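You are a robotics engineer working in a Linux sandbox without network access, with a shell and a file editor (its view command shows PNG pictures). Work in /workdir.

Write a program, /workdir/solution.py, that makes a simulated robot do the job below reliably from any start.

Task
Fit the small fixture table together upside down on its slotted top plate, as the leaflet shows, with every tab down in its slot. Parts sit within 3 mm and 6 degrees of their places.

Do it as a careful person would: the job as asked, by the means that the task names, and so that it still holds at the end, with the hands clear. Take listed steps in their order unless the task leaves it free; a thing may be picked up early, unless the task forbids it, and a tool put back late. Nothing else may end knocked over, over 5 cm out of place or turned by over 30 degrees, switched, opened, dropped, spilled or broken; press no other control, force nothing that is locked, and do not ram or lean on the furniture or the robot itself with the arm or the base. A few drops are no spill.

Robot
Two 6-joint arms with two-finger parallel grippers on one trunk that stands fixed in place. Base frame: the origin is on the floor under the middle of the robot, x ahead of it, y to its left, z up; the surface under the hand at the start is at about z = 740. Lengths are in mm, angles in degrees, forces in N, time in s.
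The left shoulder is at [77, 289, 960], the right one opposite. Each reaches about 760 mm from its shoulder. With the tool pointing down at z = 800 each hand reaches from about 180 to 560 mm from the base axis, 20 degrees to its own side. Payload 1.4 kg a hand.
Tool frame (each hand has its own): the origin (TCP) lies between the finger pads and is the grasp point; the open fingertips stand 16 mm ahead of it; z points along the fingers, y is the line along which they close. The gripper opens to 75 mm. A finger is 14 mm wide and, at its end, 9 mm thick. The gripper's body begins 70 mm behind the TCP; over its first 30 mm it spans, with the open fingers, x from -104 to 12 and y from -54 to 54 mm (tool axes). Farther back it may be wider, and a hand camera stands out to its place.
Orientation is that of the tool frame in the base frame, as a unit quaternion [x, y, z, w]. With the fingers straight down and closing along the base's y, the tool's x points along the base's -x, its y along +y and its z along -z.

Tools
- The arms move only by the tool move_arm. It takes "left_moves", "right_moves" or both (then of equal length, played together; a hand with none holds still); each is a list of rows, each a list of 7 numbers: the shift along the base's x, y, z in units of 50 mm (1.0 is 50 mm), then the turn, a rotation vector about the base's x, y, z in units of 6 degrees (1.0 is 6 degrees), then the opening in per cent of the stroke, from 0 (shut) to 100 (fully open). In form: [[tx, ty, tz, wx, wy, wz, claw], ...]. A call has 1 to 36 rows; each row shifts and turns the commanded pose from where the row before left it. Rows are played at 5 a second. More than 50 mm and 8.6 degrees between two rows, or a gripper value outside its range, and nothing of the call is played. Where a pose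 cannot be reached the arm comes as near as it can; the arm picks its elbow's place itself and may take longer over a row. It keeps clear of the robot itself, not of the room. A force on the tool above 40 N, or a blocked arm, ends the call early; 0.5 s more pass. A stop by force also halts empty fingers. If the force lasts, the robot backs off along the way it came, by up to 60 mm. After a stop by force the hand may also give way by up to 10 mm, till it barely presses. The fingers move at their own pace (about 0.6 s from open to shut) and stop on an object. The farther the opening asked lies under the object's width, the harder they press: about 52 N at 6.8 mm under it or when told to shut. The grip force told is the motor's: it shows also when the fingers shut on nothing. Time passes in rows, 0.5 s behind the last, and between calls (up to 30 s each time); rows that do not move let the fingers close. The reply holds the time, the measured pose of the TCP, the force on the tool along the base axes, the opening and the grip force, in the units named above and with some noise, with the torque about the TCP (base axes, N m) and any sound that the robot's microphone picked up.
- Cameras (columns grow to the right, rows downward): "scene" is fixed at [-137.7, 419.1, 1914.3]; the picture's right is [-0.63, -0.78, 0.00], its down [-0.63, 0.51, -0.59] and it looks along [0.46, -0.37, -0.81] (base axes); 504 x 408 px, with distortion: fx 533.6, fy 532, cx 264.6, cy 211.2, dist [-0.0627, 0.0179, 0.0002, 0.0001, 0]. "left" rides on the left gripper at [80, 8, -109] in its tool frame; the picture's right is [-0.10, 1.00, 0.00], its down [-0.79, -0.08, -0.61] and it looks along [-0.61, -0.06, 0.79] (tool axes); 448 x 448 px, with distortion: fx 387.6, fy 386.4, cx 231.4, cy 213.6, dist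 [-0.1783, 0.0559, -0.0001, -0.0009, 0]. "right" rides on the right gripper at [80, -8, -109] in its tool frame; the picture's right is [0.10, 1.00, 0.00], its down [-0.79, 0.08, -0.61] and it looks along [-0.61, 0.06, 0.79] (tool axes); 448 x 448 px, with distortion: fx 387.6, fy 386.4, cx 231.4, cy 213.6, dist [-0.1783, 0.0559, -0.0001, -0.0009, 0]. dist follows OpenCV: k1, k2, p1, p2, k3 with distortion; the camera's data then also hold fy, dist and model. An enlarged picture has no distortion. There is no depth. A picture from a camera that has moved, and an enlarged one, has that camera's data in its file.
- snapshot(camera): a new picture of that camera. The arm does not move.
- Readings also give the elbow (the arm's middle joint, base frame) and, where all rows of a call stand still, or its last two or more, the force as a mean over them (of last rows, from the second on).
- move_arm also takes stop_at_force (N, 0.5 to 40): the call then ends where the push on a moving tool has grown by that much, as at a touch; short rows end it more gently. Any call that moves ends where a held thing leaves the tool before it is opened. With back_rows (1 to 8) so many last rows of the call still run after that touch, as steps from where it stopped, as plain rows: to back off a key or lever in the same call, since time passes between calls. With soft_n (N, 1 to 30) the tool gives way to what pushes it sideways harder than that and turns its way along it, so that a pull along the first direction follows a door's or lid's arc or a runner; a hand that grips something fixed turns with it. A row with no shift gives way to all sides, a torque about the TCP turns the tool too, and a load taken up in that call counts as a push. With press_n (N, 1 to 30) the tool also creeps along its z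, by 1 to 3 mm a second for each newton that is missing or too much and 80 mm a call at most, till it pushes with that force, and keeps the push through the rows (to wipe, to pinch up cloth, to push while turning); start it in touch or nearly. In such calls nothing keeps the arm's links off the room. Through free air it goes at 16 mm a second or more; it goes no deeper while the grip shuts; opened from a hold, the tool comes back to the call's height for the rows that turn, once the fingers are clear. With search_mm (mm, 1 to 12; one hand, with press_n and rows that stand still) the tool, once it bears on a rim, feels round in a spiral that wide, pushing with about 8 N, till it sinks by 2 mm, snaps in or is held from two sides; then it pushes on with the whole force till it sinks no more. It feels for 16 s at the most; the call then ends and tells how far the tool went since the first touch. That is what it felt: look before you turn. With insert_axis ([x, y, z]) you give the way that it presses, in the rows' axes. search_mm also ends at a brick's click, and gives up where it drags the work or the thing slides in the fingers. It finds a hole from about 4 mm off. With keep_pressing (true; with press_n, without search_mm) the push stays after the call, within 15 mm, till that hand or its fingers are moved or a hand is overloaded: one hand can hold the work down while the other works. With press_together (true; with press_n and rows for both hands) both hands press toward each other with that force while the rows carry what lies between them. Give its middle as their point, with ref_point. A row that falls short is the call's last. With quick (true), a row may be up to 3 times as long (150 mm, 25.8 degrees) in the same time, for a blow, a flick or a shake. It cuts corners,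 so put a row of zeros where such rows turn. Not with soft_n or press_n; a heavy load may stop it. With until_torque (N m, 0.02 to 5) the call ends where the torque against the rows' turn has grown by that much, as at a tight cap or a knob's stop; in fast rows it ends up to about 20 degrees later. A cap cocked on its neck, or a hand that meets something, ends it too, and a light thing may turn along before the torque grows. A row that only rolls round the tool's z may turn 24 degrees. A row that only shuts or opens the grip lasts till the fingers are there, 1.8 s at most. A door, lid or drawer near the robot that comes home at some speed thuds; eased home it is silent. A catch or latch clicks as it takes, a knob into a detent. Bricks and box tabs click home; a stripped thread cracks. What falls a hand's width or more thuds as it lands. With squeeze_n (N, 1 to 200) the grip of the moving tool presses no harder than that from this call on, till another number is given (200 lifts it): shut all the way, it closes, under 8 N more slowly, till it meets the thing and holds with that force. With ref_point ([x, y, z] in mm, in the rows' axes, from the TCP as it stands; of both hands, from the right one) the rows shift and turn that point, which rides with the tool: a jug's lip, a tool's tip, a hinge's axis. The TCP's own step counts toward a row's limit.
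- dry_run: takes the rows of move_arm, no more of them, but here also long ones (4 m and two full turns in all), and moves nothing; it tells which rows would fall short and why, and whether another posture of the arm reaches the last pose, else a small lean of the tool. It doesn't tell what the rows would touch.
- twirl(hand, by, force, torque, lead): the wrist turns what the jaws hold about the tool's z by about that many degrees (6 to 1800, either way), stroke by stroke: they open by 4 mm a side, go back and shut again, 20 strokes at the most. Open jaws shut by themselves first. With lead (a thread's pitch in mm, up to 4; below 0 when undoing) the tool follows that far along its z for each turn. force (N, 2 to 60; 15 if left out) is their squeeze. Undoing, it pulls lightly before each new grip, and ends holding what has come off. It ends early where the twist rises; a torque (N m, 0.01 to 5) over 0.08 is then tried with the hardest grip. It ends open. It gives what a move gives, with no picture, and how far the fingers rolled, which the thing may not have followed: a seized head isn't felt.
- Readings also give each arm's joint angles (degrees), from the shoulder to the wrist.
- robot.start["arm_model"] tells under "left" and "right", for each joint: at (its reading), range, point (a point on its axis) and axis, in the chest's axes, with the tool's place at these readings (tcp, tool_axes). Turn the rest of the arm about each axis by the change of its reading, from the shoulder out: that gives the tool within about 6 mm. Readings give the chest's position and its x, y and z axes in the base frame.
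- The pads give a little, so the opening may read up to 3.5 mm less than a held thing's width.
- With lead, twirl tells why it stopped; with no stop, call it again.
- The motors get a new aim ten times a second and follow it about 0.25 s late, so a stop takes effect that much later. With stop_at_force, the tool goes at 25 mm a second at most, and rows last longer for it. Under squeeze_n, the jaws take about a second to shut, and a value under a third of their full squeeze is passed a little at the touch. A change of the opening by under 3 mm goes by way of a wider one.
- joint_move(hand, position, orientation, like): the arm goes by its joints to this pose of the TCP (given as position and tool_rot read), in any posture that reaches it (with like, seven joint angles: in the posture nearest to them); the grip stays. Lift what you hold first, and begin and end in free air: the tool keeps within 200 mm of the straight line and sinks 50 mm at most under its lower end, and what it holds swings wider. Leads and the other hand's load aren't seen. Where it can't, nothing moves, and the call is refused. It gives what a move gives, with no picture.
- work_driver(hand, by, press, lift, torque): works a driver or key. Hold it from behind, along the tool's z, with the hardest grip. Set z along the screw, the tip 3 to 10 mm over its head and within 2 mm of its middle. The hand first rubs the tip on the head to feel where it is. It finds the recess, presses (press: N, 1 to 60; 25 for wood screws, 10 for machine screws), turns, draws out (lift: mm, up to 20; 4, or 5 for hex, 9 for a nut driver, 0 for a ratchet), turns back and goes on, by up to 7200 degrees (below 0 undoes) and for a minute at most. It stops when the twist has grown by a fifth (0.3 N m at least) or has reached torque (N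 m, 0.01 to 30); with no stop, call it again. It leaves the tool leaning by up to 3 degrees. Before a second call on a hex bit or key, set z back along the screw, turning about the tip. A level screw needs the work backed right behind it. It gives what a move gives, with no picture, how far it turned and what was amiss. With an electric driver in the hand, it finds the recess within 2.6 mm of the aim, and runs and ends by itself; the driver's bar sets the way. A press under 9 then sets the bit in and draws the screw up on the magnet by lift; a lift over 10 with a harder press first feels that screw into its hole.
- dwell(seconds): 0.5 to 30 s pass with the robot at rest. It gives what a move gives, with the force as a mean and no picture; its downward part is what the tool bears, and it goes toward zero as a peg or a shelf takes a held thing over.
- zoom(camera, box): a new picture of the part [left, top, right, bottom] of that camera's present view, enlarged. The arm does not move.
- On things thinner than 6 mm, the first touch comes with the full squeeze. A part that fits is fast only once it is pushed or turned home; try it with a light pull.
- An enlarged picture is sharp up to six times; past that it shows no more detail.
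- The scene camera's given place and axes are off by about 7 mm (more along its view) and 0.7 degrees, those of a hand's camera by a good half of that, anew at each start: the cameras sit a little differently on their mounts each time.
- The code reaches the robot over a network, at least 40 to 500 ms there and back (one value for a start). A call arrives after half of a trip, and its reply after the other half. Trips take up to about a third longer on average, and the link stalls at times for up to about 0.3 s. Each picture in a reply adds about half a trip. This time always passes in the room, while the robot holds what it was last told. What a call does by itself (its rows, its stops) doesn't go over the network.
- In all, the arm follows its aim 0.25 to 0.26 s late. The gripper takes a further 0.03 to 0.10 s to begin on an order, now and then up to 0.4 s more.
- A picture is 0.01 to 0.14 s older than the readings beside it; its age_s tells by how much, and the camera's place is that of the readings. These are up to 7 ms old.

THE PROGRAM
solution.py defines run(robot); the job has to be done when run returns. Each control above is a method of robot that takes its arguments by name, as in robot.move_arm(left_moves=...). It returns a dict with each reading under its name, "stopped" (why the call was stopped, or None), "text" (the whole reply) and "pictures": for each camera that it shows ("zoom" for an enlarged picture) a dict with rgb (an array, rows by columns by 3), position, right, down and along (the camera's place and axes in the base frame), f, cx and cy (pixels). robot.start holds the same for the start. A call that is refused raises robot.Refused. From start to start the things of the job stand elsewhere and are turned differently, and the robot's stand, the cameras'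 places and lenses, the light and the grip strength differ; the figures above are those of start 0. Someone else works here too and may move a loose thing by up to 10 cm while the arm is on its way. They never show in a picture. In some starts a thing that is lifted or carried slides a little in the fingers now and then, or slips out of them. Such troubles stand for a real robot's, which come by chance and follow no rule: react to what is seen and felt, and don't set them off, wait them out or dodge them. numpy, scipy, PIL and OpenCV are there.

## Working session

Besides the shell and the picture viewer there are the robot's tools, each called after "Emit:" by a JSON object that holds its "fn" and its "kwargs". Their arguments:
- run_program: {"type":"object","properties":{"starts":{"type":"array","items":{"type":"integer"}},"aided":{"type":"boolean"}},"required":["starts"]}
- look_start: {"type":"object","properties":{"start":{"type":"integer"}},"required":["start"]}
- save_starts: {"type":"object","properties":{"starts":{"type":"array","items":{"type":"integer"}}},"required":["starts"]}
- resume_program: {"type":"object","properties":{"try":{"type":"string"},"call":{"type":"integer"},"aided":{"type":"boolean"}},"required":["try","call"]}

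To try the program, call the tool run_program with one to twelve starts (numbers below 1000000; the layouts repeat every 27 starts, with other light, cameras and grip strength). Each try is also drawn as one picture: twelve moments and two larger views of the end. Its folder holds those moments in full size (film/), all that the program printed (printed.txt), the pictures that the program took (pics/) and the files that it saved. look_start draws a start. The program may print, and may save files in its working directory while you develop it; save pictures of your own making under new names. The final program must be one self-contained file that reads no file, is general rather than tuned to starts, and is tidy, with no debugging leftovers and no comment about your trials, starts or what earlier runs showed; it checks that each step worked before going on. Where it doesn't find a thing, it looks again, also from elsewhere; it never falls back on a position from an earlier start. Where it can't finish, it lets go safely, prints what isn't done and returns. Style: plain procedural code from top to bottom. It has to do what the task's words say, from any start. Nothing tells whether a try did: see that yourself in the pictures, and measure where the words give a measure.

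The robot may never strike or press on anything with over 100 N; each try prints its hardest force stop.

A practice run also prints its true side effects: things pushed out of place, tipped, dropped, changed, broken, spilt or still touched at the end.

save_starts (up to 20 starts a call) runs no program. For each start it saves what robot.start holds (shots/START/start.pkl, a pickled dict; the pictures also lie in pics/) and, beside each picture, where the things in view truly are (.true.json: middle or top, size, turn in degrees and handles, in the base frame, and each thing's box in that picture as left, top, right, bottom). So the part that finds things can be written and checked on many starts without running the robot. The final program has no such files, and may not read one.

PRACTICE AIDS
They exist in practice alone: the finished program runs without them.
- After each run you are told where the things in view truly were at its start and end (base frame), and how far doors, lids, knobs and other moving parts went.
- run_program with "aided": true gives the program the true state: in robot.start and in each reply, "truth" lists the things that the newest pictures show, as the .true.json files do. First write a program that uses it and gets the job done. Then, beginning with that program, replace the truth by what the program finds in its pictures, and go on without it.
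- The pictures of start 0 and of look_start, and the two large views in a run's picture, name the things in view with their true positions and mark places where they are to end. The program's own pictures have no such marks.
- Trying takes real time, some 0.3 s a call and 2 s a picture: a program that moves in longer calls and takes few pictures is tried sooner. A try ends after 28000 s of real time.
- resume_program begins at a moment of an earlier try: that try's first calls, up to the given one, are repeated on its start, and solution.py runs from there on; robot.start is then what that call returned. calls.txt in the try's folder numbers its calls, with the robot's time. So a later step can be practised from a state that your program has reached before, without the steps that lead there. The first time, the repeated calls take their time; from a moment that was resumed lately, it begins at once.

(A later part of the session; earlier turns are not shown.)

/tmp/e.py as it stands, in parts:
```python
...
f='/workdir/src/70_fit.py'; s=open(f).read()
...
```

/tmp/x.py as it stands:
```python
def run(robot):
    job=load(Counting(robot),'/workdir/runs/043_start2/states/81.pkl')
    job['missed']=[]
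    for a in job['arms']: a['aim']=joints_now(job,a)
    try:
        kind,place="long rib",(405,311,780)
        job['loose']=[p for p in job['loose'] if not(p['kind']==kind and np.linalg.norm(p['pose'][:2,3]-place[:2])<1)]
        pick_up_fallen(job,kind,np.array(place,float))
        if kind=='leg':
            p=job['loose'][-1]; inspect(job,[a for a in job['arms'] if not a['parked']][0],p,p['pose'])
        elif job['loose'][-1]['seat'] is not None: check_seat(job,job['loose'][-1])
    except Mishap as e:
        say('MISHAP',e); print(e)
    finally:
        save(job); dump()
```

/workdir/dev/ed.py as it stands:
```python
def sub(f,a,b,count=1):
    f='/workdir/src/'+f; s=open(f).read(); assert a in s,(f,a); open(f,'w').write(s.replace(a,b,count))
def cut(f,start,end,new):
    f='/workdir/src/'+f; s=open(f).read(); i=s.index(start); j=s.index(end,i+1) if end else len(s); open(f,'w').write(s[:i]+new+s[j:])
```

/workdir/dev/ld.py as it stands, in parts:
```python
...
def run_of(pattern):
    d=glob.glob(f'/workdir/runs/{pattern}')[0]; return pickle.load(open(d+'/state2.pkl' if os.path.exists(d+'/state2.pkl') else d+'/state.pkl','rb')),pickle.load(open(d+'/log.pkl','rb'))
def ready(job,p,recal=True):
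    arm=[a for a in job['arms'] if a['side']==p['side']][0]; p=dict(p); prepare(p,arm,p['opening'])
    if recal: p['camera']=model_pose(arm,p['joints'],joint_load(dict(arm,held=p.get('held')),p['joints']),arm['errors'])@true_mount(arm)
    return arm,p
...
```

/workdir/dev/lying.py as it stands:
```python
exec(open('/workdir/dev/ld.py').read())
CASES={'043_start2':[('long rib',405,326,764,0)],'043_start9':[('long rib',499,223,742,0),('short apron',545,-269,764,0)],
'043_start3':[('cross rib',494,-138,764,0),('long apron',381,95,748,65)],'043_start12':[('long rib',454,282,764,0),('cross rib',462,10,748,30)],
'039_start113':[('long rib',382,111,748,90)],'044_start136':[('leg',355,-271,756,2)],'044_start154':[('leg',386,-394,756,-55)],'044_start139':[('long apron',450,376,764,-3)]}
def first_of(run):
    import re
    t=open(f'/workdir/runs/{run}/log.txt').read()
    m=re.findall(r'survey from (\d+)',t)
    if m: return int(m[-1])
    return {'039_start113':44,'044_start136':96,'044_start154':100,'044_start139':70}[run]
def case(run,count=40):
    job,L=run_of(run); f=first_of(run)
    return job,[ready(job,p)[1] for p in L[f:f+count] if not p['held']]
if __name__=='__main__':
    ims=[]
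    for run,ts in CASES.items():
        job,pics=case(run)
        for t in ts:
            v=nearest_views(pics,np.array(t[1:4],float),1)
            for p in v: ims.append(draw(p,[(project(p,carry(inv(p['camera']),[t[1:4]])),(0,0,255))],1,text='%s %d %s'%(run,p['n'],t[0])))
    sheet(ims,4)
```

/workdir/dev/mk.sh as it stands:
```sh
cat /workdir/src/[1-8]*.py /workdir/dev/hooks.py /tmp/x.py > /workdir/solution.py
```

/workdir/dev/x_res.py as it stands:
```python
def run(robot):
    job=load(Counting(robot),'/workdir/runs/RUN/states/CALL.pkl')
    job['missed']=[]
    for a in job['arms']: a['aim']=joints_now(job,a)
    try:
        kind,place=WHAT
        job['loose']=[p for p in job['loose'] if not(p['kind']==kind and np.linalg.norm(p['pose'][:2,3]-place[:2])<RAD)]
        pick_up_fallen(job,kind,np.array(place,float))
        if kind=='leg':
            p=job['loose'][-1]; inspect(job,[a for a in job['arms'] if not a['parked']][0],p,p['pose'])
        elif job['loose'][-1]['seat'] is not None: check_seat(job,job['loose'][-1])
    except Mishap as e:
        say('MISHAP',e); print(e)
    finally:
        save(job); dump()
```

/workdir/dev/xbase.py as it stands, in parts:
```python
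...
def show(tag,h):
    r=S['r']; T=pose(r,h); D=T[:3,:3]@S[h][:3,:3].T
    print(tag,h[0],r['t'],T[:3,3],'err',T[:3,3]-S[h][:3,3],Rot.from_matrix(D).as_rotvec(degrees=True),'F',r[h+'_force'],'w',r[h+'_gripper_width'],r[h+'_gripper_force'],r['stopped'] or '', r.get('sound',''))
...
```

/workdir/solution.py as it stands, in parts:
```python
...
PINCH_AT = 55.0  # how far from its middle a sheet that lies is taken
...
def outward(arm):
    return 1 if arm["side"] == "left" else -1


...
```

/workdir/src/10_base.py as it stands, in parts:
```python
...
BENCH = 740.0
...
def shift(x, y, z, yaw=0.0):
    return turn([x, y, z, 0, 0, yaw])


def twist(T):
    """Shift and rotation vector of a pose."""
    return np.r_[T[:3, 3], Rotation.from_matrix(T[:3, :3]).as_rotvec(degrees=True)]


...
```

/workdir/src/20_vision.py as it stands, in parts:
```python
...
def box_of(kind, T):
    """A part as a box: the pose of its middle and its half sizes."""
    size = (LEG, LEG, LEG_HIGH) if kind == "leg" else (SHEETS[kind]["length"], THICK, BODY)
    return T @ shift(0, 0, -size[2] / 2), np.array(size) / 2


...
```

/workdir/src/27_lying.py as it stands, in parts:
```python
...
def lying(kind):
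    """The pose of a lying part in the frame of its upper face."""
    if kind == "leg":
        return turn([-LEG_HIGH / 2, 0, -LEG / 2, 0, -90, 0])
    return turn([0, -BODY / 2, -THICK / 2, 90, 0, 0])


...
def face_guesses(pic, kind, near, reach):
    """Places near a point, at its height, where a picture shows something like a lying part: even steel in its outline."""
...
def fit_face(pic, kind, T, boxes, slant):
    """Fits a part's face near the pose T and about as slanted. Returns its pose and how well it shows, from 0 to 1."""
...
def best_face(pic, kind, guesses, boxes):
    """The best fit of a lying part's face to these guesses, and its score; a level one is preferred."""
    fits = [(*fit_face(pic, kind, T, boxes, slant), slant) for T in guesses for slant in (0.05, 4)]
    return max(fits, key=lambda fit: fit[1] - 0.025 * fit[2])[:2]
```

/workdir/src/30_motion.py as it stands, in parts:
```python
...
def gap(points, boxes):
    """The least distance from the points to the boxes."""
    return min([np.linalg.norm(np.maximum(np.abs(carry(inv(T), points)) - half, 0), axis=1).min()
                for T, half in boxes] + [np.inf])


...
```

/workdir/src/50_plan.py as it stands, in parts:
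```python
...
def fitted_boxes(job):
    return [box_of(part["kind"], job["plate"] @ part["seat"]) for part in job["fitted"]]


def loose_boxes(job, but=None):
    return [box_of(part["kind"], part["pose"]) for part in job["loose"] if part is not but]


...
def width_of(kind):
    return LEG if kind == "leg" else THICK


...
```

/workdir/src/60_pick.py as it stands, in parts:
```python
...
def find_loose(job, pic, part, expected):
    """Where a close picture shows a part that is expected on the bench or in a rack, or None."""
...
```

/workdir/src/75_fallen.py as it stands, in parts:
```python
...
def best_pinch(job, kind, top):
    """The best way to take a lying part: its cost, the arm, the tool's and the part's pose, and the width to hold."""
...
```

```bash
cd /workdir; cat src/75_fallen.py; cat dev/ld.py; cat dev/x_drop.py; cat /tmp/t.py
```

```text
# ---------------------------------------------------------------- picking up what has fallen
def nearer_arm(job, place):
    return min(job["arms"], key=lambda arm: np.linalg.norm(place[:2] - arm["points"][0][:2]))


def find_fallen(job, kind, place):
    """Looks round a place for a part that lies. Returns the pose of its upper face, or None."""
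    arm = nearer_arm(job, place)
    take_turn(job, arm)
    for back, aside in ((140, 0), (120, 90), (120, -90), (220, 0), (40, 0)):
        T = within_reach(arm, shift(*place[:2], 0, bearing(arm, place)) @ tool_pose(-back, aside, 1000, 0, 2))
        if T is not None:
            travel(job, arm, T, WIDE_OPEN)
            pic = look(job, arm)
            guesses = [T for under in (3, 21, 43) for T in face_guesses(pic, kind, np.r_[place[:2], BENCH + under + width_of(kind)], 170)]
            top, score = best_face(pic, kind, guesses, loose_boxes(job) + fitted_boxes(job))
            NOTE(job, "fallen", pic, inv(pic["camera"]) @ top, face_model(kind), "%.2f" % score, twist(top))
            if score > 0.8:
                return top
    return None


def see_fallen(job, arm, kind, top):
    """The pose of a lying part's upper face, seen from close by; what stands near it is placed anew, too."""
    take_turn(job, arm)
    for headings in ((0, 180), (30, 210), (-30, 150)):
        go_to_view(job, arm, kind, shift(0, 0, 45) @ top, headings)
        pic = look(job, arm)
        see_plate(job, arm, pic)
        for part in job["loose"]:
            if part["seat"] is None and gap([part["pose"][:3, 3]], [box_of(kind, top @ lying(kind))]) < 70:
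                pose = find_loose(job, pic, part, part["pose"])
                part["pose"] = part["pose"] if pose is None else pose
        guesses = [top, level(top, top[2, 3])] + face_guesses(pic, kind, top[:3, 3], 60)
        fit, score = best_face(pic, kind, guesses, loose_boxes(job) + fitted_boxes(job))
        NOTE(job, "lying", pic, inv(pic["camera"]) @ fit, face_model(kind), "%.2f" % score, twist(fit))
        if score > 0.75:
            return fit
    raise Mishap(f"a fallen {kind} can't be made out")


def obstacles(job):
    """The plate, the racks and all parts that stand, as boxes."""
    racks = [(level(groove, BENCH), np.array([80, 11, RACK_TOP - BENCH - BODY - TAB + GROOVE + 1])) for groove in job["grooves"]]
    return loose_boxes(job) + fitted_boxes(job) + racks + [(level(job["plate"], BENCH), np.array(PLATE) * [0.5, 0.5, 1])]


def on_tips(tilt):
    """The tool's pose when its fingertips stand on the origin."""
    return tool_pose(0, 0, 0, 0, tilt) @ shift(-6, 0, -16)


def pinches(arm, kind, top):
    """Ways to take a lying part by its two sides: a cost, the tool's pose, the part's pose and the width to hold."""
    for yaw in (0, 180):
        if kind == "leg":
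            pose = top @ shift(0, 0, 0, yaw) @ lying(kind)
            yield 0, pose @ grip_pose(kind, LYING_GRIP), pose, LEG
        else:  # near the end that will be far from the other hand
            tab = TAB * (abs(PINCH_AT - SHEETS[kind]["tab_at"]) < SHEETS[kind]["tab"] / 2)
            for tilt in (3, 12, 22, 32):
                T = top @ shift(outward(arm) * PINCH_AT, tab / 2, -THICK, yaw) @ shift(-4, 0, 0) @ on_tips(tilt)
                yield tilt / 3, T, top @ lying(kind), BODY + tab


def best_pinch(job, kind, top):
    """The best way to take a lying part: its cost, the arm, the tool's and the part's pose, and the width to hold."""
    options = [(np.inf, None)]
    for arm in job["arms"]:
        for cost, T, pose, width in pinches(arm, kind, top):
            between = grid((-10, 6), (-width / 2, width / 2), (8, 8), step=4)
            clear = gap(carry(shift(0, 0, 5) @ T, np.vstack([hand_points(width + 12), between])), obstacles(job))
            room = min(slack(arm, joints_for(arm, shift(0, 0, height) @ T)) for height in (0, 50)) if clear > 1 else 0
            if room > 0:
                options.append((cost + max(0, 15 - room) + 3 * max(0, 5 - clear), arm, T, pose, width))
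    return min(options, key=lambda option: option[0])


def drag_clear(job, kind, top):
    """Drags a lying part with the fingertips to where it can be taken. Returns where it should be then."""
    body = carry(top, face_points(kind))
    ways = [top[:3, :2] @ (along, across) for along in (0, -30, 30, -60, 60) for across in range(-42, 43, 3)]
    ways = [way for way in ways if np.linalg.norm(way) > 4 and all(gap(body + share * way, obstacles(job)) > 0 for share in (0.5, 1))]
    costs = [best_pinch(job, kind, shift(*way) @ top)[0] + np.linalg.norm(way) / 5 for way in ways]
    if min(costs, default=np.inf) == np.inf:
        raise Mishap(f"a fallen {kind} can't be got at")
    way = ways[np.argmin(costs)]
    touches = [(arm, top @ shift(0, 0, 0, yaw) @ on_tips(tilt)) for tilt in (8, 22, 36) for arm in job["arms"] for yaw in (0, 180)]
    arm, T = max(touches, key=lambda touch: min(slack(touch[0], joints_for(*touch)), 12)
                 + 2 * min(gap(carry(touch[1], hand_points(0.0))[::2] + [0, 0, 3], obstacles(job)), 6))
    take_turn(job, arm)
    travel(job, arm, shift(0, 0, 25) @ T, 0.0)
    steer(job, arm, [(aim_for(arm, T), 4), (aim_for(arm, T, force=(0, 0, -7)), 3)], rest=1)
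    T, length = where(job, arm), np.linalg.norm(way) + 1
    along = way / np.linalg.norm(way)
    for pull in range(7):
        steer(job, arm, [(aim_for(arm, shift(*(length * along)) @ T, force=pull * along - [0, 0, 7]), 3 if pull else 8)], rest=1)
        NOTE(job, "  drag", None, None, None, way, step_between(T, where(job, arm)))
        if step_between(T, where(job, arm))[:3] @ along > length - 2:
            break
    let_go(job, arm)
    return shift(*way) @ top


def pinch(job, arm, kind, T, pose, width):
    """Takes a lying part by its two sides; for a sheet the fingertips go down to what it lies on."""
    travel(job, arm, shift(0, 0, 45) @ T, width + 12)
    steer(job, arm, [(aim_for(arm, shift(0, 0, 12) @ T), 4)], rest=2)
    settle(job, arm, shift(0, 0, 12) @ T)
    deeper = 0 if kind == "leg" else 5
    steer(job, arm, [(aim_for(arm, shift(0, 0, -deeper) @ T), 4), (aim_for(arm, shift(0, 0, -deeper) @ T, force=(0, 0, -0.6 * deeper)), 2)], rest=1)
    NOTE(job, "pinch", None, None, None, step_between(T, where(job, arm)))
    set_claw(job, arm, 0.0)
    NOTE(job, "pinched", None, None, None, step_between(T, where(job, arm)), opening_now(job, arm))
    if not holds(job, arm, width) and (kind == "leg" or not BODY - 4 < opening_now(job, arm) < BODY + TAB + 2):
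        raise Mishap(f"the fingers closed on no fallen {kind}")
    off = twist(inv(T) @ where(job, arm)) * [1, 0, 1, 0, 1, 0]
    seen = inv(T @ turn(off) @ true_mount(arm)) @ pose
    arm["held"] = dict(kind=kind, width=opening_now(job, arm) + 1, move=None, pinched=where(job, arm), taken=seen, seen=seen)


def lay_down(job, arm):
    """Lays a pinched part back where it lay."""
    T = arm["held"]["pinched"]
    travel(job, arm, shift(0, 0, 15) @ T)
    steer(job, arm, [(aim_for(arm, T), 4)], rest=1)
    let_go(job, arm)


def stand_up(job, arm):
    """Turns a pinched leg upright and stands it on the bench."""
    part = dict(kind="leg", pose=where(job, arm) @ in_hand(arm), seat=None, onward=False)
    places = sorted(resting_places(job, part), key=lambda pose: abs(np.linalg.norm(pose[:2, 3] - arm["points"][0][:2]) - 340))
    options = [stance(job, arm, part, pose @ shift(0, 0, 0, yaw), LYING_GRIP, 3) for pose in places[:25] for yaw in (0, 30, 60)]
    cost, goal, _ = min([option for option in options if not option[2]], key=lambda option: option[0], default=(np.inf, None, []))
    if cost == np.inf:
        raise Mishap("there is no room to stand a fallen leg up")
    set_down(job, arm, goal)
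    job["loose"].append(dict(part, pose=level(where(job, arm) @ in_hand(arm), goal[2, 3])))
    let_go(job, arm)


def see_offered(job, arm, part):
    """Notes the pose of a sheet that the other hand holds out, looking at its free side."""
    kind, side = part["kind"], -outward(arm)
    flip = shift(0, 0, 0, 90 + 90 * side) @ inv(lying(kind))
    for heading in (40, 30, 20):
        T = level(part["pose"], part["pose"][2, 3]) @ shift(0, 0, 0, side * heading) @ tool_pose(-68, 0, 90, 0, 26)
        travel(job, arm, T, WIDE_OPEN)
        pic = look(job, arm)
        fits = [fit_face(pic, kind, shift(0, 0, up) @ part["pose"] @ shift(along, 0, 0) @ flip, [], 1) for up in (-9, 0, 9) for along in (-8, 8)]
        fit, score = max(fits, key=lambda fit: fit[1])
        NOTE(job, "offered", pic, inv(pic["camera"]) @ fit, face_model(kind), "%.2f" % score, twist(inv(part["pose"]) @ fit @ inv(flip)))
        if score > 0.7:
            part["pose"] = fit @ inv(flip)
            return
    raise Mishap(f"a {kind} is not seen in the other hand")


def hand_over(job, giver):
    """Holds a pinched sheet out upright; the other hand takes it by its upper edge and stands it in a groove or a seat."""
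    kind, taker = giver["held"]["kind"], next(arm for arm in job["arms"] if arm is not giver)
    place = HAND_OVER * [1, outward(taker), 1]
    offered = shift(*place, bearing(giver, place) + 90 * outward(giver))
    part = dict(kind=kind, pose=offered, seat=None, onward=False)
    takes = {key: take if job["arms"][key[0]] is taker and key[1][0] < 36 else (np.inf, None, [])
             for key, take in stances(job, part, offered, 0).items()}
    places = [(pose, None) for pose in resting_places(job, part)] + [(job["plate"] @ seat, seat) for seat in free_seats(job, kind)]
    moves = [dict(best_move(job, part, takes, stances(job, part, pose, 3)), seat=seat) for pose, seat in places]
    move = min(moves, key=lambda move: move["cost"] + 40 * (move["seat"] is not None) + 99 * len(move["blockers"]))
    if move["cost"] == np.inf or move["blockers"]:
        raise Mishap(f"there is no place to stand a fallen {kind} in")
    flip = shift(0, 0, 0, 90 - 90 * outward(giver))
    travel(job, giver, offered @ flip @ inv(in_hand(giver)))
    if not holds(job, giver, giver["held"]["width"]):
        raise Mishap(f"a {kind} has slipped out of the fingers")
    part["pose"], taker["parked"] = where(job, giver) @ in_hand(giver) @ flip, False
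    NOTE(job, "OFFER", None, None, None, joints_now(job, giver), opening_now(job, giver), move["grip"], move["goal"][:2, 3], move["seat"] is not None)
    see_offered(job, taker, part)
    pick(job, taker, move)
    giver["held"], T = None, where(job, giver)
    set_claw(job, giver, BODY + TAB + 16)
    steer(job, giver, [(aim_for(giver, T @ shift(0, 0, -back)), 3) for back in (30, 70)])
    take_turn(job, taker)
    deliver(job, taker, move["seat"], move["goal"])


def pick_up_fallen(job, kind, place):
    """Looks for a fallen part round a place and, if it is there, stands it up again."""
    top, seer = find_fallen(job, kind, place), None
    if top is None:
        return
    job["missed"].append((kind, top[:3, 3]))
    for _ in range(6):
        _, arm, *way = best_pinch(job, kind, top)
        if seer and arm is seer:
            pinch(job, arm, kind, *way)
            return stand_up(job, arm) if kind == "leg" else hand_over(job, arm)
        if seer and not arm:
            top = drag_clear(job, kind, top)
            arm = best_pinch(job, kind, top)[1]
        seer = arm or nearer_arm(job, top[:3, 3])
        top = see_fallen(job, seer, kind, top)
    raise Mishap(f"a fallen {kind} can't be dragged clear")
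import glob,pickle,sys,os,time
os.environ['OMP_NUM_THREADS']='1'
for f in sorted(glob.glob('/workdir/src/[1-8]*.py')): exec(compile(open(f).read(),f,'exec'))
np.set_printoptions(precision=2,suppress=True,linewidth=170)
def start_of(i): return pickle.load(open(f'/workdir/shots/{i}/start.pkl','rb'))
def log_of(n): return pickle.load(open(glob.glob(f'/workdir/runs/{n:03d}_*/log.pkl')[0],'rb'))
def draw(pic,items,s=2,mask=False,text=''):
    im=cv2.resize(pic['rgb'][:,:,::-1],None,fx=s,fy=s,interpolation=cv2.INTER_CUBIC)
    if mask:
        cs,_=cv2.findContours(cv2.resize(pic['hidden'].astype(np.uint8),None,fx=s,fy=s,interpolation=0),cv2.RETR_LIST,cv2.CHAIN_APPROX_NONE); cv2.drawContours(im,cs,-1,(255,0,255),1)
    for px,col in items:
        for u in px:
            if np.isfinite(u).all(): cv2.circle(im,tuple((((u+.5)*s-.5)*8).astype(int).tolist()),8,col,-1,cv2.LINE_AA,3)
    if text: cv2.putText(im,text,(3,14),0,0.45,(0,255,255),1)
    return im
def sheet(ims,cols,name='a'):
    H=max(i.shape[0] for i in ims); W=max(i.shape[1] for i in ims); M=np.zeros((H*((len(ims)+cols-1)//cols),W*cols,3),np.uint8)
    for k,i in enumerate(ims): M[k//cols*H:k//cols*H+i.shape[0],k%cols*W:k%cols*W+i.shape[1]]=i
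    cv2.imwrite(f'/workdir/view/{name}.png',M)
import json
def pic_of(run,name,arm=None,opening=5):
    f=glob.glob(f'/workdir/runs/{run}*/pics/{name}.json')[0]; p=json.load(open(f)); p['rgb']=cv2.imread(f[:-4]+'png')[:,:,::-1].copy()
    if arm:
        prepare(p,arm,opening); p['read']=camera_pose(p)@inv(arm['mount']); p['camera']=to_true(arm,p['read'])@true_mount(arm)
    return p
def run_of(pattern):
    d=glob.glob(f'/workdir/runs/{pattern}')[0]; return pickle.load(open(d+'/state2.pkl' if os.path.exists(d+'/state2.pkl') else d+'/state.pkl','rb')),pickle.load(open(d+'/log.pkl','rb'))
def ready(job,p,recal=True):
    arm=[a for a in job['arms'] if a['side']==p['side']][0]; p=dict(p); prepare(p,arm,p['opening'])
    if recal: p['camera']=model_pose(arm,p['joints'],joint_load(dict(arm,held=p.get('held')),p['joints']),arm['errors'])@true_mount(arm)
    return arm,p
def NOTE(*a): pass
def show(run,ns,cols=4,s=1,name='a'):
    L=pickle.load(open(glob.glob(f'/workdir/runs/{run}')[0]+'/log.pkl','rb')); col={'plate':(0,255,255),'plate?':(255,0,255)}
    sheet([draw(L[n],[(px,col.get(t,(0,0,255))) for t,px in L[n].get('marks',[])],s,text=str(n)) for n in ns if n<len(L)],cols,name)
def drop(job,kind,index,where_,lean):
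    parts=sorted([p for p in job['loose'] if p['kind']==kind],key=lambda p:abs(p['pose'][1,3]-job['plate'][1,3])); part=parts[index]
    st=stances(job,part,part['pose'],0); move=best_move(job,part,st,st); arm=move['arm']
    take_turn(job,arm); inspect(job,arm,part,move['source']); pick(job,arm,move)
    if where_ is None: goal=part['pose']; off=(0,-5*np.sign(lean),18,lean,0,0); feel(job,arm,goal,((0,0,20,0,0,0),FREE,4),(off,FREE,3),(off,FREE,2))
    else:
        goal=face(where_,part['pose'],kind); travel(job,arm,tool_for(arm,goal,(0,0,25,lean,0,0)))
    arm['held']=None; set_claw(job,arm,24); steer(job,arm,[(joints_for(arm,shift(0,0,60)@where(job,arm)),4)])
def run(robot):
    job=new_job(Counting(robot))
    try:
        survey(job); P=job['plate']; k=int(round(P[0,3]/50))%3, int(round(P[1,3]/50)); say(k)
        px,py=P[:2,3]
        if px<410: drop(job,'long rib',1,None,-10); drop(job,'cross rib',1,None,10)
        elif px>470: drop(job,'long rib',0,None,10); drop(job,'short apron',0,None,-10)
        elif py>100: drop(job,'long apron',0,shift(px-88,py,782,70),-12); drop(job,'cross rib',2,None,-10)
        else: drop(job,'long rib',0,None,-10); drop(job,'cross rib',0,shift(px+10,py-30,782,30),12)
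        job['stale']=True
        for arm in job['arms']: park(job,arm)
        os.makedirs('states',exist_ok=True); save(job,'states/%d'%NCALL[0]); say('---- call',NCALL[0])
        say('survey from',len(LOG)); survey(job)
        for p in job['loose']: say(p['kind'],p['pose'][:2,3].round())
    finally:
        save(job); dump()
__name__='x'
exec(open('/workdir/dev/lying.py').read())
job,L=run_of('045_start2'); kind='long rib'
for n in (0,1,2,3):
    arm,pic=ready(job,L[n]); t0=time.time()
    guesses = [T for under in (3, 21, 43) for T in face_guesses(pic, kind, np.r_[405,311, BENCH + under + width_of(kind)], 170)]
    top, score = best_face(pic, kind, guesses, loose_boxes(job) + fitted_boxes(job)); print(n,score,twist(top),time.time()-t0)
    if n==2:
        for part in job["loose"]:
            if gap([part["pose"][:3, 3]], [box_of(kind, top @ lying(kind))]) < 70:
                pose = find_loose(job, pic, part, part["pose"]); print(part['kind'],part['pose'][:3,3],None if pose is None else pose[:3,3]); part['pose']=pose
        for a in range(-9,30,3): print(a,'%.1f'%best_pinch(job,kind,top@shift(0,a,0))[0],end='; ')
        print(time.time()-t0)
```

```bash
cd /workdir; cat dev/lying.py | head -40; cat > /tmp/t.py <<'E'
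__name__='x'
exec(open('/workdir/dev/lying.py').read())
job,L=run_of('045_start2'); kind='long rib'
for n in (0,1,2,3):
    arm,pic=ready(job,L[n]); t0=time.time()
    guesses = [T for under in (3, 21, 43) for T in face_guesses(pic, kind, np.r_[405,311, BENCH + under + width_of(kind)], 170)]
    boxes=loose_boxes(job) + fitted_boxes(job)
    fits = [(*fit_face(pic, kind, T, boxes, slant), slant) for T in guesses for slant in (0.05, 4)]
    for sl in (0.05,4):
        b=max([f for f in fits if f[2]==sl],key=lambda f:f[1]); print(n,sl,'%.2f'%b[1],twist(b[0]))
E
python3 /tmp/t.py; cat runs/045_start2/log.txt | head -40
```

```text
exec(open('/workdir/dev/ld.py').read())
CASES={'043_start2':[('long rib',405,326,764,0)],'043_start9':[('long rib',499,223,742,0),('short apron',545,-269,764,0)],
'043_start3':[('cross rib',494,-138,764,0),('long apron',381,95,748,65)],'043_start12':[('long rib',454,282,764,0),('cross rib',462,10,748,30)],
'039_start113':[('long rib',382,111,748,90)],'044_start136':[('leg',355,-271,756,2)],'044_start154':[('leg',386,-394,756,-55)],'044_start139':[('long apron',450,376,764,-3)]}
def first_of(run):
    import re
    t=open(f'/workdir/runs/{run}/log.txt').read()
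    m=re.findall(r'survey from (\d+)',t)
    if m: return int(m[-1])
    return {'039_start113':44,'044_start136':96,'044_start154':100,'044_start139':70}[run]
def case(run,count=40):
    job,L=run_of(run); f=first_of(run)
    return job,[ready(job,p)[1] for p in L[f:f+count] if not p['held']]
if __name__=='__main__':
    ims=[]
    for run,ts in CASES.items():
        job,pics=case(run)
        for t in ts:
            v=nearest_views(pics,np.array(t[1:4],float),1)
            for p in v: ims.append(draw(p,[(project(p,carry(inv(p['camera']),[t[1:4]])),(0,0,255))],1,text='%s %d %s'%(run,p['n'],t[0])))
    sheet(ims,4)
0 0.05 0.87 [ 391.68  334.58  768.39   -0.01    0.   -179.36]
0 4 0.88 [ 391.22  334.48  769.76   -0.7     1.09 -179.34]
1 0.05 0.90 [ 392.2   335.21  767.15    0.01    0.   -179.33]
1 4 0.95 [ 393.34  334.45  763.82    1.64   -0.14 -179.02]
2 0.05 0.80 [ 391.09  333.97  770.46   -0.03   -0.   -179.48]
2 4 0.91 [ 390.51  334.03  771.55   -0.81   -5.91 -179.39]
3 0.05 0.87 [ 390.63  339.43  770.43   -0.02   -0.01 -179.  ]
3 4 0.94 [ 389.48  339.7   772.48   -1.26   -5.67 -179.03]
 181.1 fallen  0.00 
 187.0 fallen #1 0.94 [ 393.   334.6  764.7    1.2    0.4 -179.1]
 193.7 lying #2 0.85 [ 390.2  334.   772.1   -1.    -5.1 -179.4]
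 203.9   drag  [-0.   4.  -0.2] [-0.1  2.  -0.3 -0.4  0.3  0.1]
 205.3   drag  [-0.   4.  -0.2] [-0.   2.8 -0.1 -0.6  0.6  0.2]
 206.8   drag  [-0.   4.  -0.2] [-0.   3.2 -0.1 -0.6  0.5  0.2]
 208.2   drag  [-0.   4.  -0.2] [-0.2  3.6  0.  -0.6  0.4  0.2]
 209.6   drag  [-0.   4.  -0.2] [ 0.   4.5  0.  -0.8  0.3  0.2]
 211.0   drag  [-0.   4.  -0.2] [-0.4  7.5 -0.2  0.4  0.4  0.4]
 219.0 lying #3 0.95 [ 390.1  339.5  771.4   -0.7   -4.8 -179. ]
 227.6 pinch  [ 0.2  0.4 -1.4  0.1 -0.1  0.2]
 233.2 pinched  [ 0.   1.2 -1.5  0.5  0.1  0.1] 45.6
 245.6 OFFER  [ 55.8  46.2 114.8 -81.5  87.2 -86.4] 0.0 (12, 0.0) [ 439.3 -161.5] False
 250.9 offered #4 0.08 [-13.6   4.    5.9  -0.9   3.1  -0.3]
 253.5 offered #5 0.26 [ 8.7  8.5 10.6  1.2 -2.2 -0.3]
MISHAP a pose is out of the right arm's reach
```

```bash
cd /workdir; cat > /tmp/e.py <<'E'
exec(open('/workdir/dev/ed.py').read())
sub('27_lying.py','fit[1] - 0.025 * fit[2]','fit[1] - 0.04 * fit[2]')
E
python3 /tmp/e.py; cat > /tmp/t.py <<'E'
__name__='x'
exec(open('/workdir/dev/lying.py').read())
job,L=run_of('045_start2'); kind='long rib'
for n in (2,):
    arm,pic=ready(job,L[n]); t0=time.time()
    guesses = [T for under in (3, 21, 43) for T in face_guesses(pic, kind, np.r_[405,311, BENCH + under + width_of(kind)], 170)]
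    top, score = best_face(pic, kind, guesses, loose_boxes(job) + fitted_boxes(job)); print(n,score,twist(top),time.time()-t0)
    for part in job["loose"]:
        if gap([part["pose"][:3, 3]], [box_of(kind, top @ lying(kind))]) < 70:
            pose = find_loose(job, pic, part, part["pose"]); print(part['kind'],part['pose'][:3,3],None if pose is None else pose[:3,3])
    print([g[:3,3] for g in job['grooves']])
    for a in range(-30,30,3): print(a,'%.1f'%best_pinch(job,kind,top@shift(0,a,0))[0],end='; ')
    print(time.time()-t0)
show('045_start2',[1,2,3],3,1)
E
python3 /tmp/t.py
```

```text
2 0.800818827115945 [ 391.09  333.97  770.46   -0.03   -0.   -179.48] 4.4902544021606445
long apron [394.41 357.76 787.5 ] [393.27 356.83 789.04]
long apron [393.52 404.09 787.5 ] None
long rib [393.46 265.12 787.5 ] [394.1  265.51 787.91]
[array([394.41, 357.76, 787.5 ]), array([ 439.09, -121.26,  787.5 ]), array([ 442.33, -240.11,  787.5 ]), array([ 440.33, -200.01,  787.5 ]), array([ 439.34, -161.5 ,  787.5 ]), array([ 443.64, -280.08,  787.5 ]), array([393.52, 404.09, 787.5 ]), array([393.41, 311.24, 787.5 ]), array([ 444.27, -320.02,  787.5 ]), array([393.46, 265.12, 787.5 ])]
-30 inf; -27 inf; -24 inf; -21 inf; -18 inf; -15 inf; -12 inf; -9 inf; -6 inf; -3 inf; 0 inf; 3 inf; 6 inf; 9 inf; 12 9.6; 15 1.0; 18 1.0; 21 1.0; 24 1.0; 27 5.1; 9.739753723144531
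```

View /workdir/view/a.png

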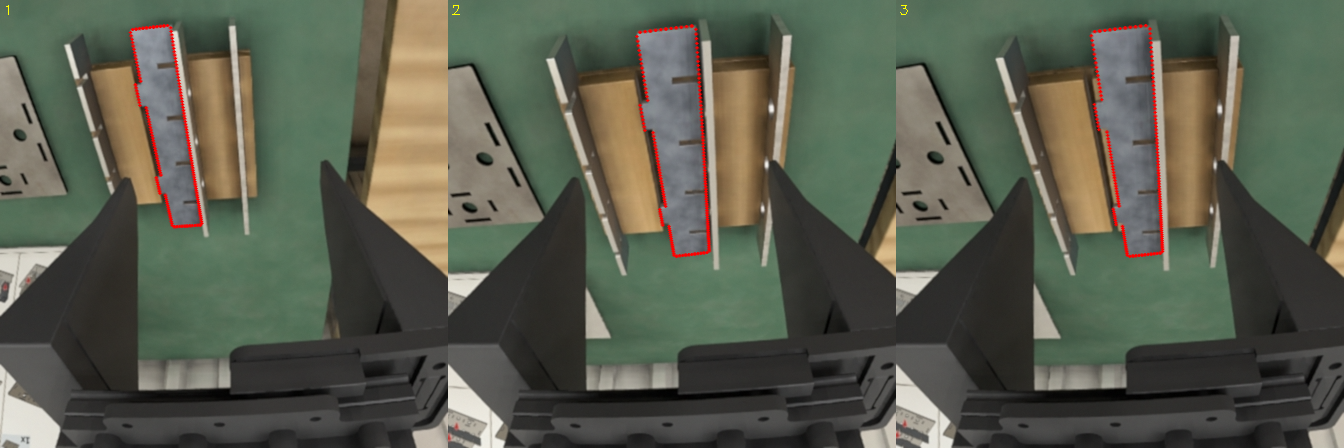

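```bash
cd /workdir; sed 's/RUN/043_start2/; s/CALL.pkl/81.pkl/; s/WHAT/"long rib",(405,311,780)/; s/RAD/1/' dev/x_res.py > /tmp/x.py; sh dev/mk.sh; python3 -c "import ast;ast.parse(open('solution.py').read())"
```

```text
(no output)
```

Emit:
{"fn": "resume_program", "kwargs": {"try": "043_start2", "call": 81}}

```text
start 2: the program ran to its end; ended at 386 s after 58 calls; force stops 0; side effects: ft rib0 is still touched; picture: runs/046_start2/film.png
truly, at the start (base frame, mm): long rib middle [404.0, 307.0, 767.0], turned 0.0 degrees; long rib middle [404.0, 261.0, 767.0], turned 0.0 degrees; cross rib middle [444.0, -125.0, 767.0], turned 0.0 degrees; cross rib middle [444.0, -165.0, 767.0], turned 0.0 degrees; cross rib middle [444.0, -205.0, 767.0], turned 0.0 degrees; cross rib middle [444.0, -245.0, 767.0], turned 0.0 degrees; long apron middle [404.0, 399.0, 767.0], turned 0.0 degrees; long apron middle [404.0, 353.0, 767.0], turned 0.0 degrees; short apron middle [444.0, -285.0, 767.0], turned 0.0 degrees; short apron middle [444.0, -325.0, 767.0], turned 0.0 degrees; square leg middle [350.0, -408.0, 785.0], turned -42.0 degrees; square leg middle [296.0, -135.0, 785.0], turned -79.0 degrees; square leg middle [243.0, -203.0, 785.0], turned -157.0 degrees; square leg middle [320.0, -349.0, 785.0], turned 165.0 degrees; drive roll middle [309.0, -575.0, 746.0], turned -90.0 degrees; pressure arm middle [396.0, -600.0, 754.0], turned -86.0 degrees
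truly, at the end (base frame, mm): long rib middle [385.0, -202.0, 904.0], turned -149.0 degrees; long rib middle [404.0, 261.0, 767.0], turned 0.0 degrees; cross rib middle [444.0, -125.0, 767.0], turned 0.0 degrees; cross rib middle [443.0, -165.0, 767.0], turned 0.0 degrees; cross rib middle [444.0, -205.0, 767.0], turned 0.0 degrees; cross rib middle [444.0, -245.0, 767.0], turned 0.0 degrees; long apron middle [404.0, 399.0, 767.0], turned 0.0 degrees; long apron middle [404.0, 353.0, 767.0], turned 0.0 degrees; short apron middle [444.0, -285.0, 767.0], turned 0.0 degrees; short apron middle [444.0, -325.0, 767.0], turned 0.0 degrees; square leg middle [350.0, -408.0, 785.0], turned -42.0 degrees; square leg middle [296.0, -135.0, 785.0], turned -79.0 degrees; square leg middle [243.0, -203.0, 785.0], turned -157.0 degrees; square leg middle [320.0, -349.0, 785.0], turned 165.0 degrees; slotted top plate middle [389.0, 60.0, 743.0], turned -90.0 degrees; leaflet middle [655.0, -21.0, 873.0], turned -91.0 degrees
the left arm was stopped: stopped in row 1 (left hand): the arm was blocked (hand on the other arm); the commanded pose is now the measured one
```

```bash
cd /workdir; cut -c1-170 runs/046_start2/log.txt; tail -8 runs/046_start2/calls.txt | cut -c1-200; python3 -c "
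exec(open('/workdir/dev/ld.py').read())
show('046_start2',[2,3,4,5,6,7],3,1)"
```

```text
 181.1 fallen #0 0.87 [391.2 333.4 769.   -0.    0.    0.5]
 188.9 plate #1 0.92 117 [ 1.3  3.3 -0.1  0.1  0.  -0.2] [0.7 0.6 1. ]
 188.9 inspect #1 long apron 0.99 [0. 1. 0. 0. 0. 0.] [-1.5 -0.1  1.2  0.  -0.   0.1]
 188.9 inspect #1 long rib 0.84 [-0.  2.  0.  0.  0.  0.] [ 0.6  0.3  0.3 -0.   0.  -0.3]
 188.9 lying #1 0.80 [ 390.9  335.7  769.9   -0.    -0.  -179.2]
 226.3   drag  [  0.3 -18.    0. ] [ 0.3 -4.5 -0.1  3.   0.2 -0.1]
 227.8   drag  [  0.3 -18.    0. ] [-0.1 -8.6 -0.2  2.5  0.   0. ]
 229.2   drag  [  0.3 -18.    0. ] [ -0.3 -11.8  -0.5   1.6   0.1  -0.2]
 230.6   drag  [  0.3 -18.    0. ] [ -0.1 -12.1  -0.3   1.5   0.1  -0.3]
 232.0   drag  [  0.3 -18.    0. ] [ -0.2 -12.5  -0.2   1.6   0.1  -0.2]
 233.5   drag  [  0.3 -18.    0. ] [  0.3 -19.1  -0.4   0.2   0.1  -0.5]
 241.7 plate #2 0.90 136 [ 0.1 -0.6  0.   0.   0.  -0.1] [0.6 0.5 1. ]
 241.7 inspect #2 long apron 1.00 [-0. -1. -0.  0.  0.  0.] [-0.3  0.5  0.3  0.   0.  -0.1]
 241.7 inspect #2 long rib 0.95 [ 0. -1.  0.  0.  0.  0.] [-0.1  0.5  0.3 -0.  -0.  -0. ]
 241.7 lying #2 0.88 [ 390.7  325.7  770.2   -0.    -0.  -179. ]
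 279.1   drag  [ 0.1 -6.   0. ] [ 0.1 -1.5 -0.   1.1 -0.2 -0.1]
 280.5   drag  [ 0.1 -6.   0. ] [-0.2 -2.6  0.   1.  -0.2  0. ]
 282.1   drag  [ 0.1 -6.   0. ] [-0.1 -4.2 -0.2  0.9 -0.2 -0.1]
 283.5   drag  [ 0.1 -6.   0. ] [-0.3 -5.1 -0.2  0.7 -0.3 -0.2]
 292.1 plate #3 0.89 132 [ 0.  -0.7  0.1  0.  -0.  -0. ] [0.6 0.5 1. ]
 292.1 inspect #3 long apron 1.00 [ 0. -1.  0.  0.  0.  0.] [-0.1  0.3  0.3  0.   0.  -0. ]
 292.1 inspect #3 long apron 0.00 [-1.  1.  0.  0.  0.  0.] [0. 0. 0. 0. 0. 0.]
 292.1 inspect #3 long rib 0.95 [-1. -1. -0.  0.  0.  0.] [ 0.9  0.3  0.3 -0.   0.  -0.1]
 292.1 lying #3 0.85 [ 390.4  324.1  770.5   -0.    -0.  -179. ]
 329.5   drag  [ 0.1 -6.   0. ] [ 0.1 -1.8 -0.2  1.   0.1 -0.2]
 331.1   drag  [ 0.1 -6.   0. ] [-0.1 -3.2 -0.4  1.   0.3  0. ]
 332.5   drag  [ 0.1 -6.   0. ] [ 0.4 -3.9 -0.3  0.7  0.3 -0.2]
 333.9   drag  [ 0.1 -6.   0. ] [ 0.2 -4.8 -0.2  0.7  0.3 -0.2]
 335.4   drag  [ 0.1 -6.   0. ] [ 0.1 -7.9 -0.3  0.1  0.  -0.2]
 344.0 plate #4 0.87 129 [-0.1  0.2  0.   0.  -0.   0. ] [0.6 0.5 1. ]
 344.0 inspect #4 long apron 1.00 [0. 0. 0. 0. 0. 0.] [-0.3  0.2  0.1  0.   0.   0. ]
 344.0 inspect #4 long rib 0.94 [-1. -0.  0.  0.  0.  0.] [ 0.7  0.3  0.1 -0.   0.   0. ]
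 344.0 lying #4 0.96 [ 390.7  322.7  770.1   -0.1   -0.  -178.8]
 354.6 pinch  [ 1.2  0.  -1.6  0.   0.   0.1]
 356.2 pinched  [ 1.7  0.1 -1.6  0.4  0.2 -0.2] 40.7
 369.2 OFFER  [ 55.7  47.1 115.8 -76.8  86.8 -86.8] 40.7 (12, 0.0) [ 439.3 -161.5] False
 375.0 offered #5 0.76 [-5.2 -0.5 -0.2 -0.1 -0.3 -0. ]
 381.1 above  [ 0.5  0.2  6.6  0.1 -0.7  0.2]
 382.5 above2  [ 0.1  1.2  5.8  0.2 -0.5  0.3]
 384.4 grasp  [ 0.1 -0.8 -1.8  0.1  0.   0.9] 4.2
 384.4 held #6 0.50 60 [ 0.  -0.2 -0.  -0.  -0.   0.5]
MISHAP the left arm was stopped: stopped in row 1 (left hand): the arm was blocked (hand on the other arm); the commanded pose is now the measured one
132 375.1 s snapshot
133 379.0 s move_arm
134 381.1 s move_arm
135 382.5 s move_arm
136 383.4 s move_arm
137 384.4 s move_arm
138 384.4 s snapshot
139 386.1 s move_arm
```

View /workdir/view/a.png

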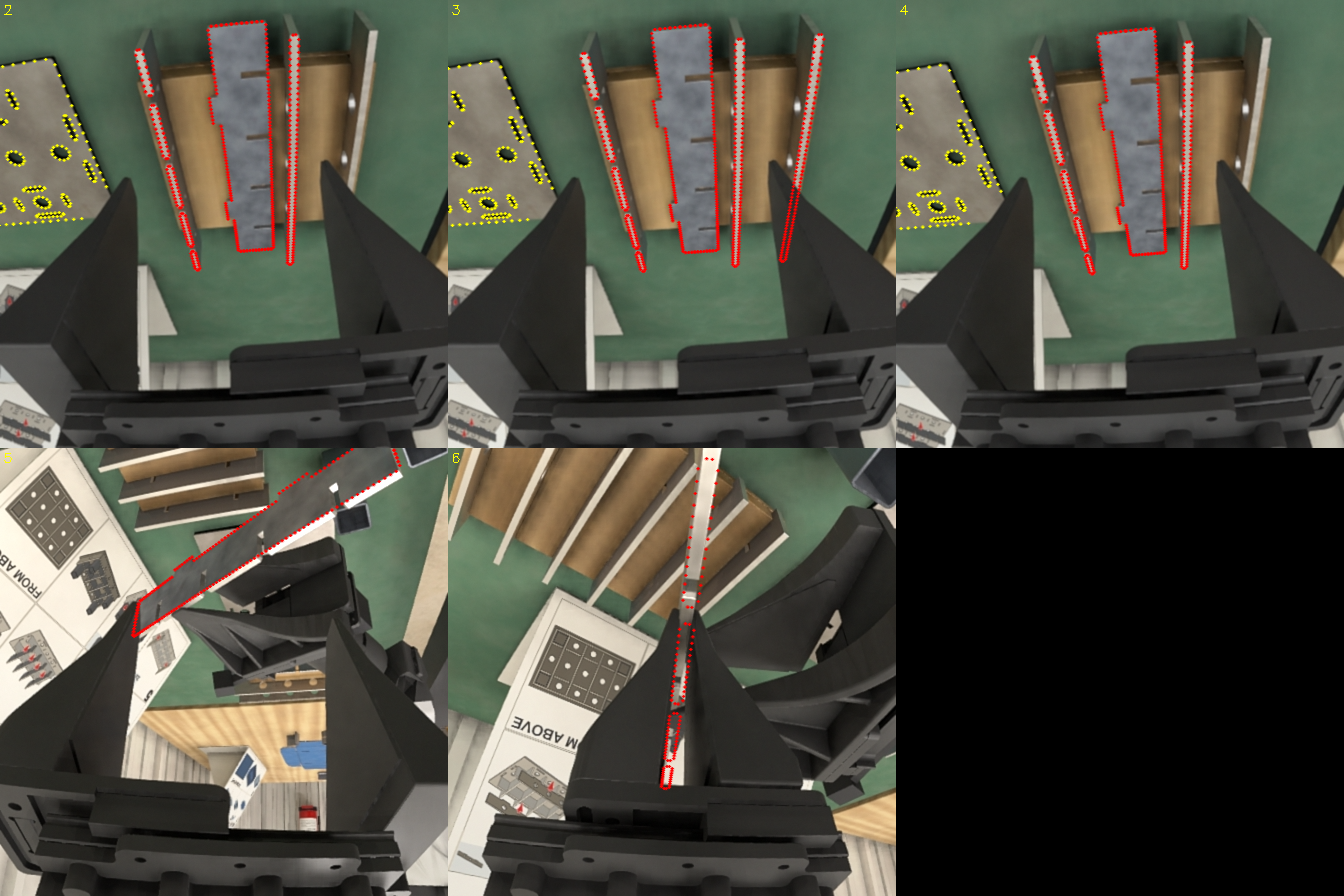

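View /workdir/runs/046_start2/film.png

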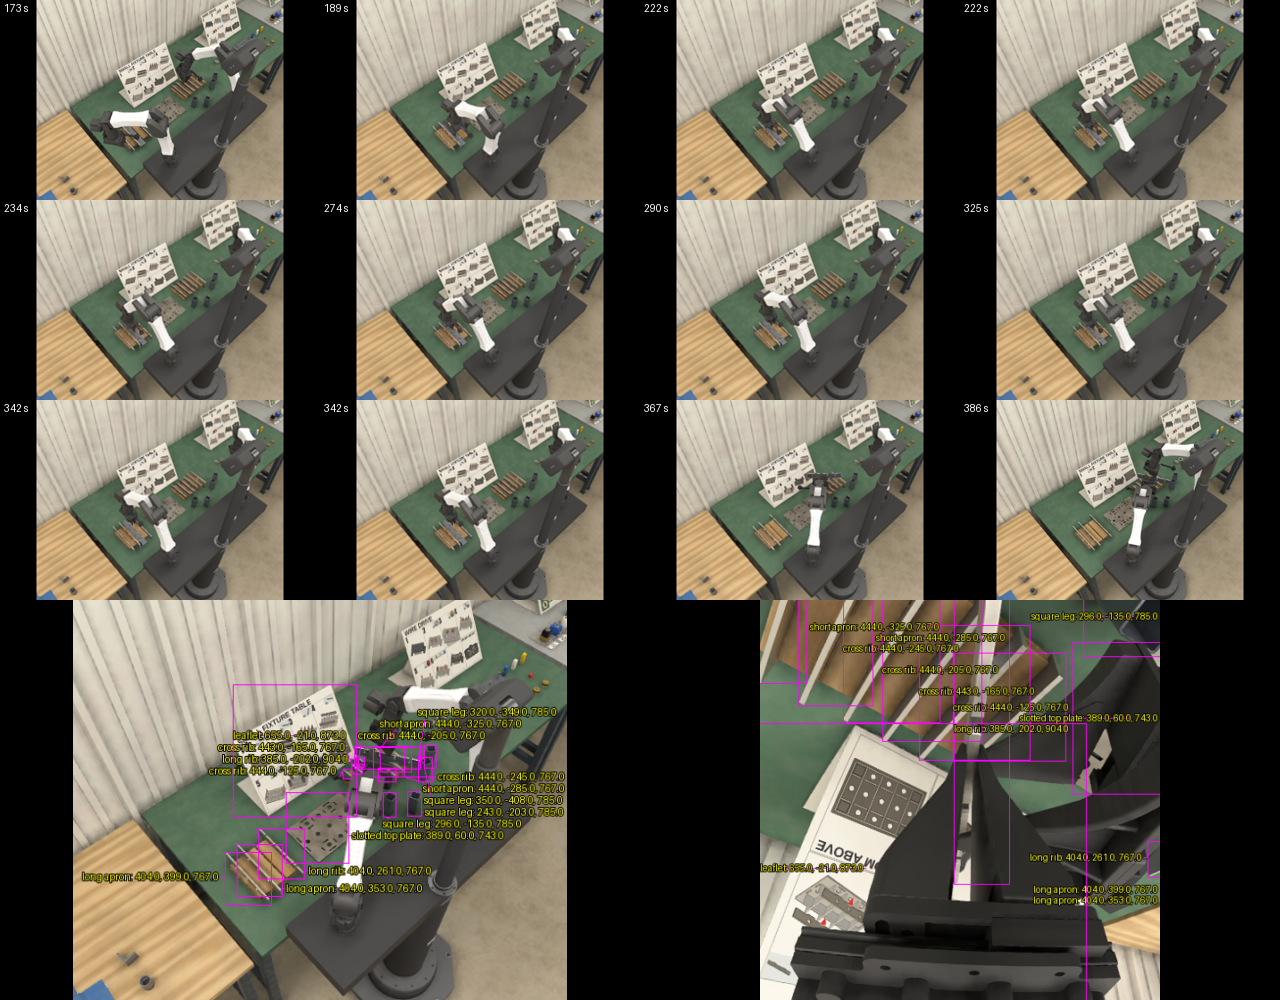

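```bash
cd /workdir; cat > /tmp/e.py <<'E'
exec(open('/workdir/dev/ed.py').read())
sub('75_fallen.py','# near the end that will be far from the other hand','# near the end that will lie behind the other hand\'s fingers')
sub('75_fallen.py','top @ shift(outward(arm) * PINCH_AT, tab / 2','top @ shift(-outward(arm) * PINCH_AT, tab / 2')
sub('75_fallen.py','np.linalg.norm(way) + 1\n','np.linalg.norm(way) + 7  # the soft arm gives by that much\n')
sub('75_fallen.py','for along in (0, -30, 30, -60, 60) for across in range(-42, 43, 3)]','for along in (0, -45, 45) for across in range(-44, 45, 4)]')
sub('75_fallen.py','np.linalg.norm(way) > 4 and','np.linalg.norm(way) > 0 and')
E
python3 /tmp/e.py; sed 's/RUN/043_start2/; s/CALL.pkl/81.pkl/; s/WHAT/"long rib",(405,311,780)/; s/RAD/1/' dev/x_res.py > /tmp/x.py; sh dev/mk.sh; python3 -c "import ast;ast.parse(open('solution.py').read())"
```

```text
(no output)
```

Emit:
{"fn": "resume_program", "kwargs": {"try": "043_start2", "call": 81}}

```text
start 2: the program ran to its end; ended at 476 s after 108 calls; force stops 0; side effects: ft rib0 is still touched; picture: runs/047_start2/film.png
truly, at the start (base frame, mm): long rib middle [404.0, 307.0, 767.0], turned 0.0 degrees; long rib middle [404.0, 261.0, 767.0], turned 0.0 degrees; cross rib middle [444.0, -125.0, 767.0], turned 0.0 degrees; cross rib middle [444.0, -165.0, 767.0], turned 0.0 degrees; cross rib middle [444.0, -205.0, 767.0], turned 0.0 degrees; cross rib middle [444.0, -245.0, 767.0], turned 0.0 degrees; long apron middle [404.0, 399.0, 767.0], turned 0.0 degrees; long apron middle [404.0, 353.0, 767.0], turned 0.0 degrees; short apron middle [444.0, -285.0, 767.0], turned 0.0 degrees; short apron middle [444.0, -325.0, 767.0], turned 0.0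 degrees; square leg middle [350.0, -408.0, 785.0], turned -42.0 degrees; square leg middle [296.0, -135.0, 785.0], turned -79.0 degrees; square leg middle [243.0, -203.0, 785.0], turned -157.0 degrees; square leg middle [320.0, -349.0, 785.0], turned 165.0 degrees; drive roll middle [309.0, -575.0, 746.0], turned -90.0 degrees; pressure arm middle [396.0, -600.0, 754.0], turned -86.0 degrees
truly, at the end (base frame, mm): long rib middle [440.0, -161.0, 794.0], turned -180.0 degrees; long rib middle [404.0, 261.0, 767.0], turned 0.0 degrees; cross rib middle [444.0, -125.0, 767.0], turned 0.0 degrees; cross rib middle [444.0, -166.0, 767.0], turned 0.0 degrees; cross rib middle [444.0, -205.0, 767.0], turned 0.0 degrees; cross rib middle [444.0, -245.0, 767.0], turned 0.0 degrees; long apron middle [404.0, 399.0, 767.0], turned 0.0 degrees; long apron middle [404.0, 353.0, 767.0], turned 0.0 degrees; short apron middle [444.0, -285.0, 767.0], turned 0.0 degrees; short apron middle [444.0, -325.0, 767.0], turned 0.0 degrees; square leg middle [350.0, -408.0, 785.0], turned -42.0 degrees; square leg middle [296.0, -135.0, 785.0], turned -79.0 degrees; square leg middle [243.0, -203.0, 785.0], turned -157.0 degrees; square leg middle [320.0, -349.0, 785.0], turned 165.0 degrees; slotted top plate middle [389.0, 60.0, 743.0], turned -90.0 degrees; leaflet middle [655.0, -21.0, 873.0], turned -91.0 degrees
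a long rib does not go into a groove
```

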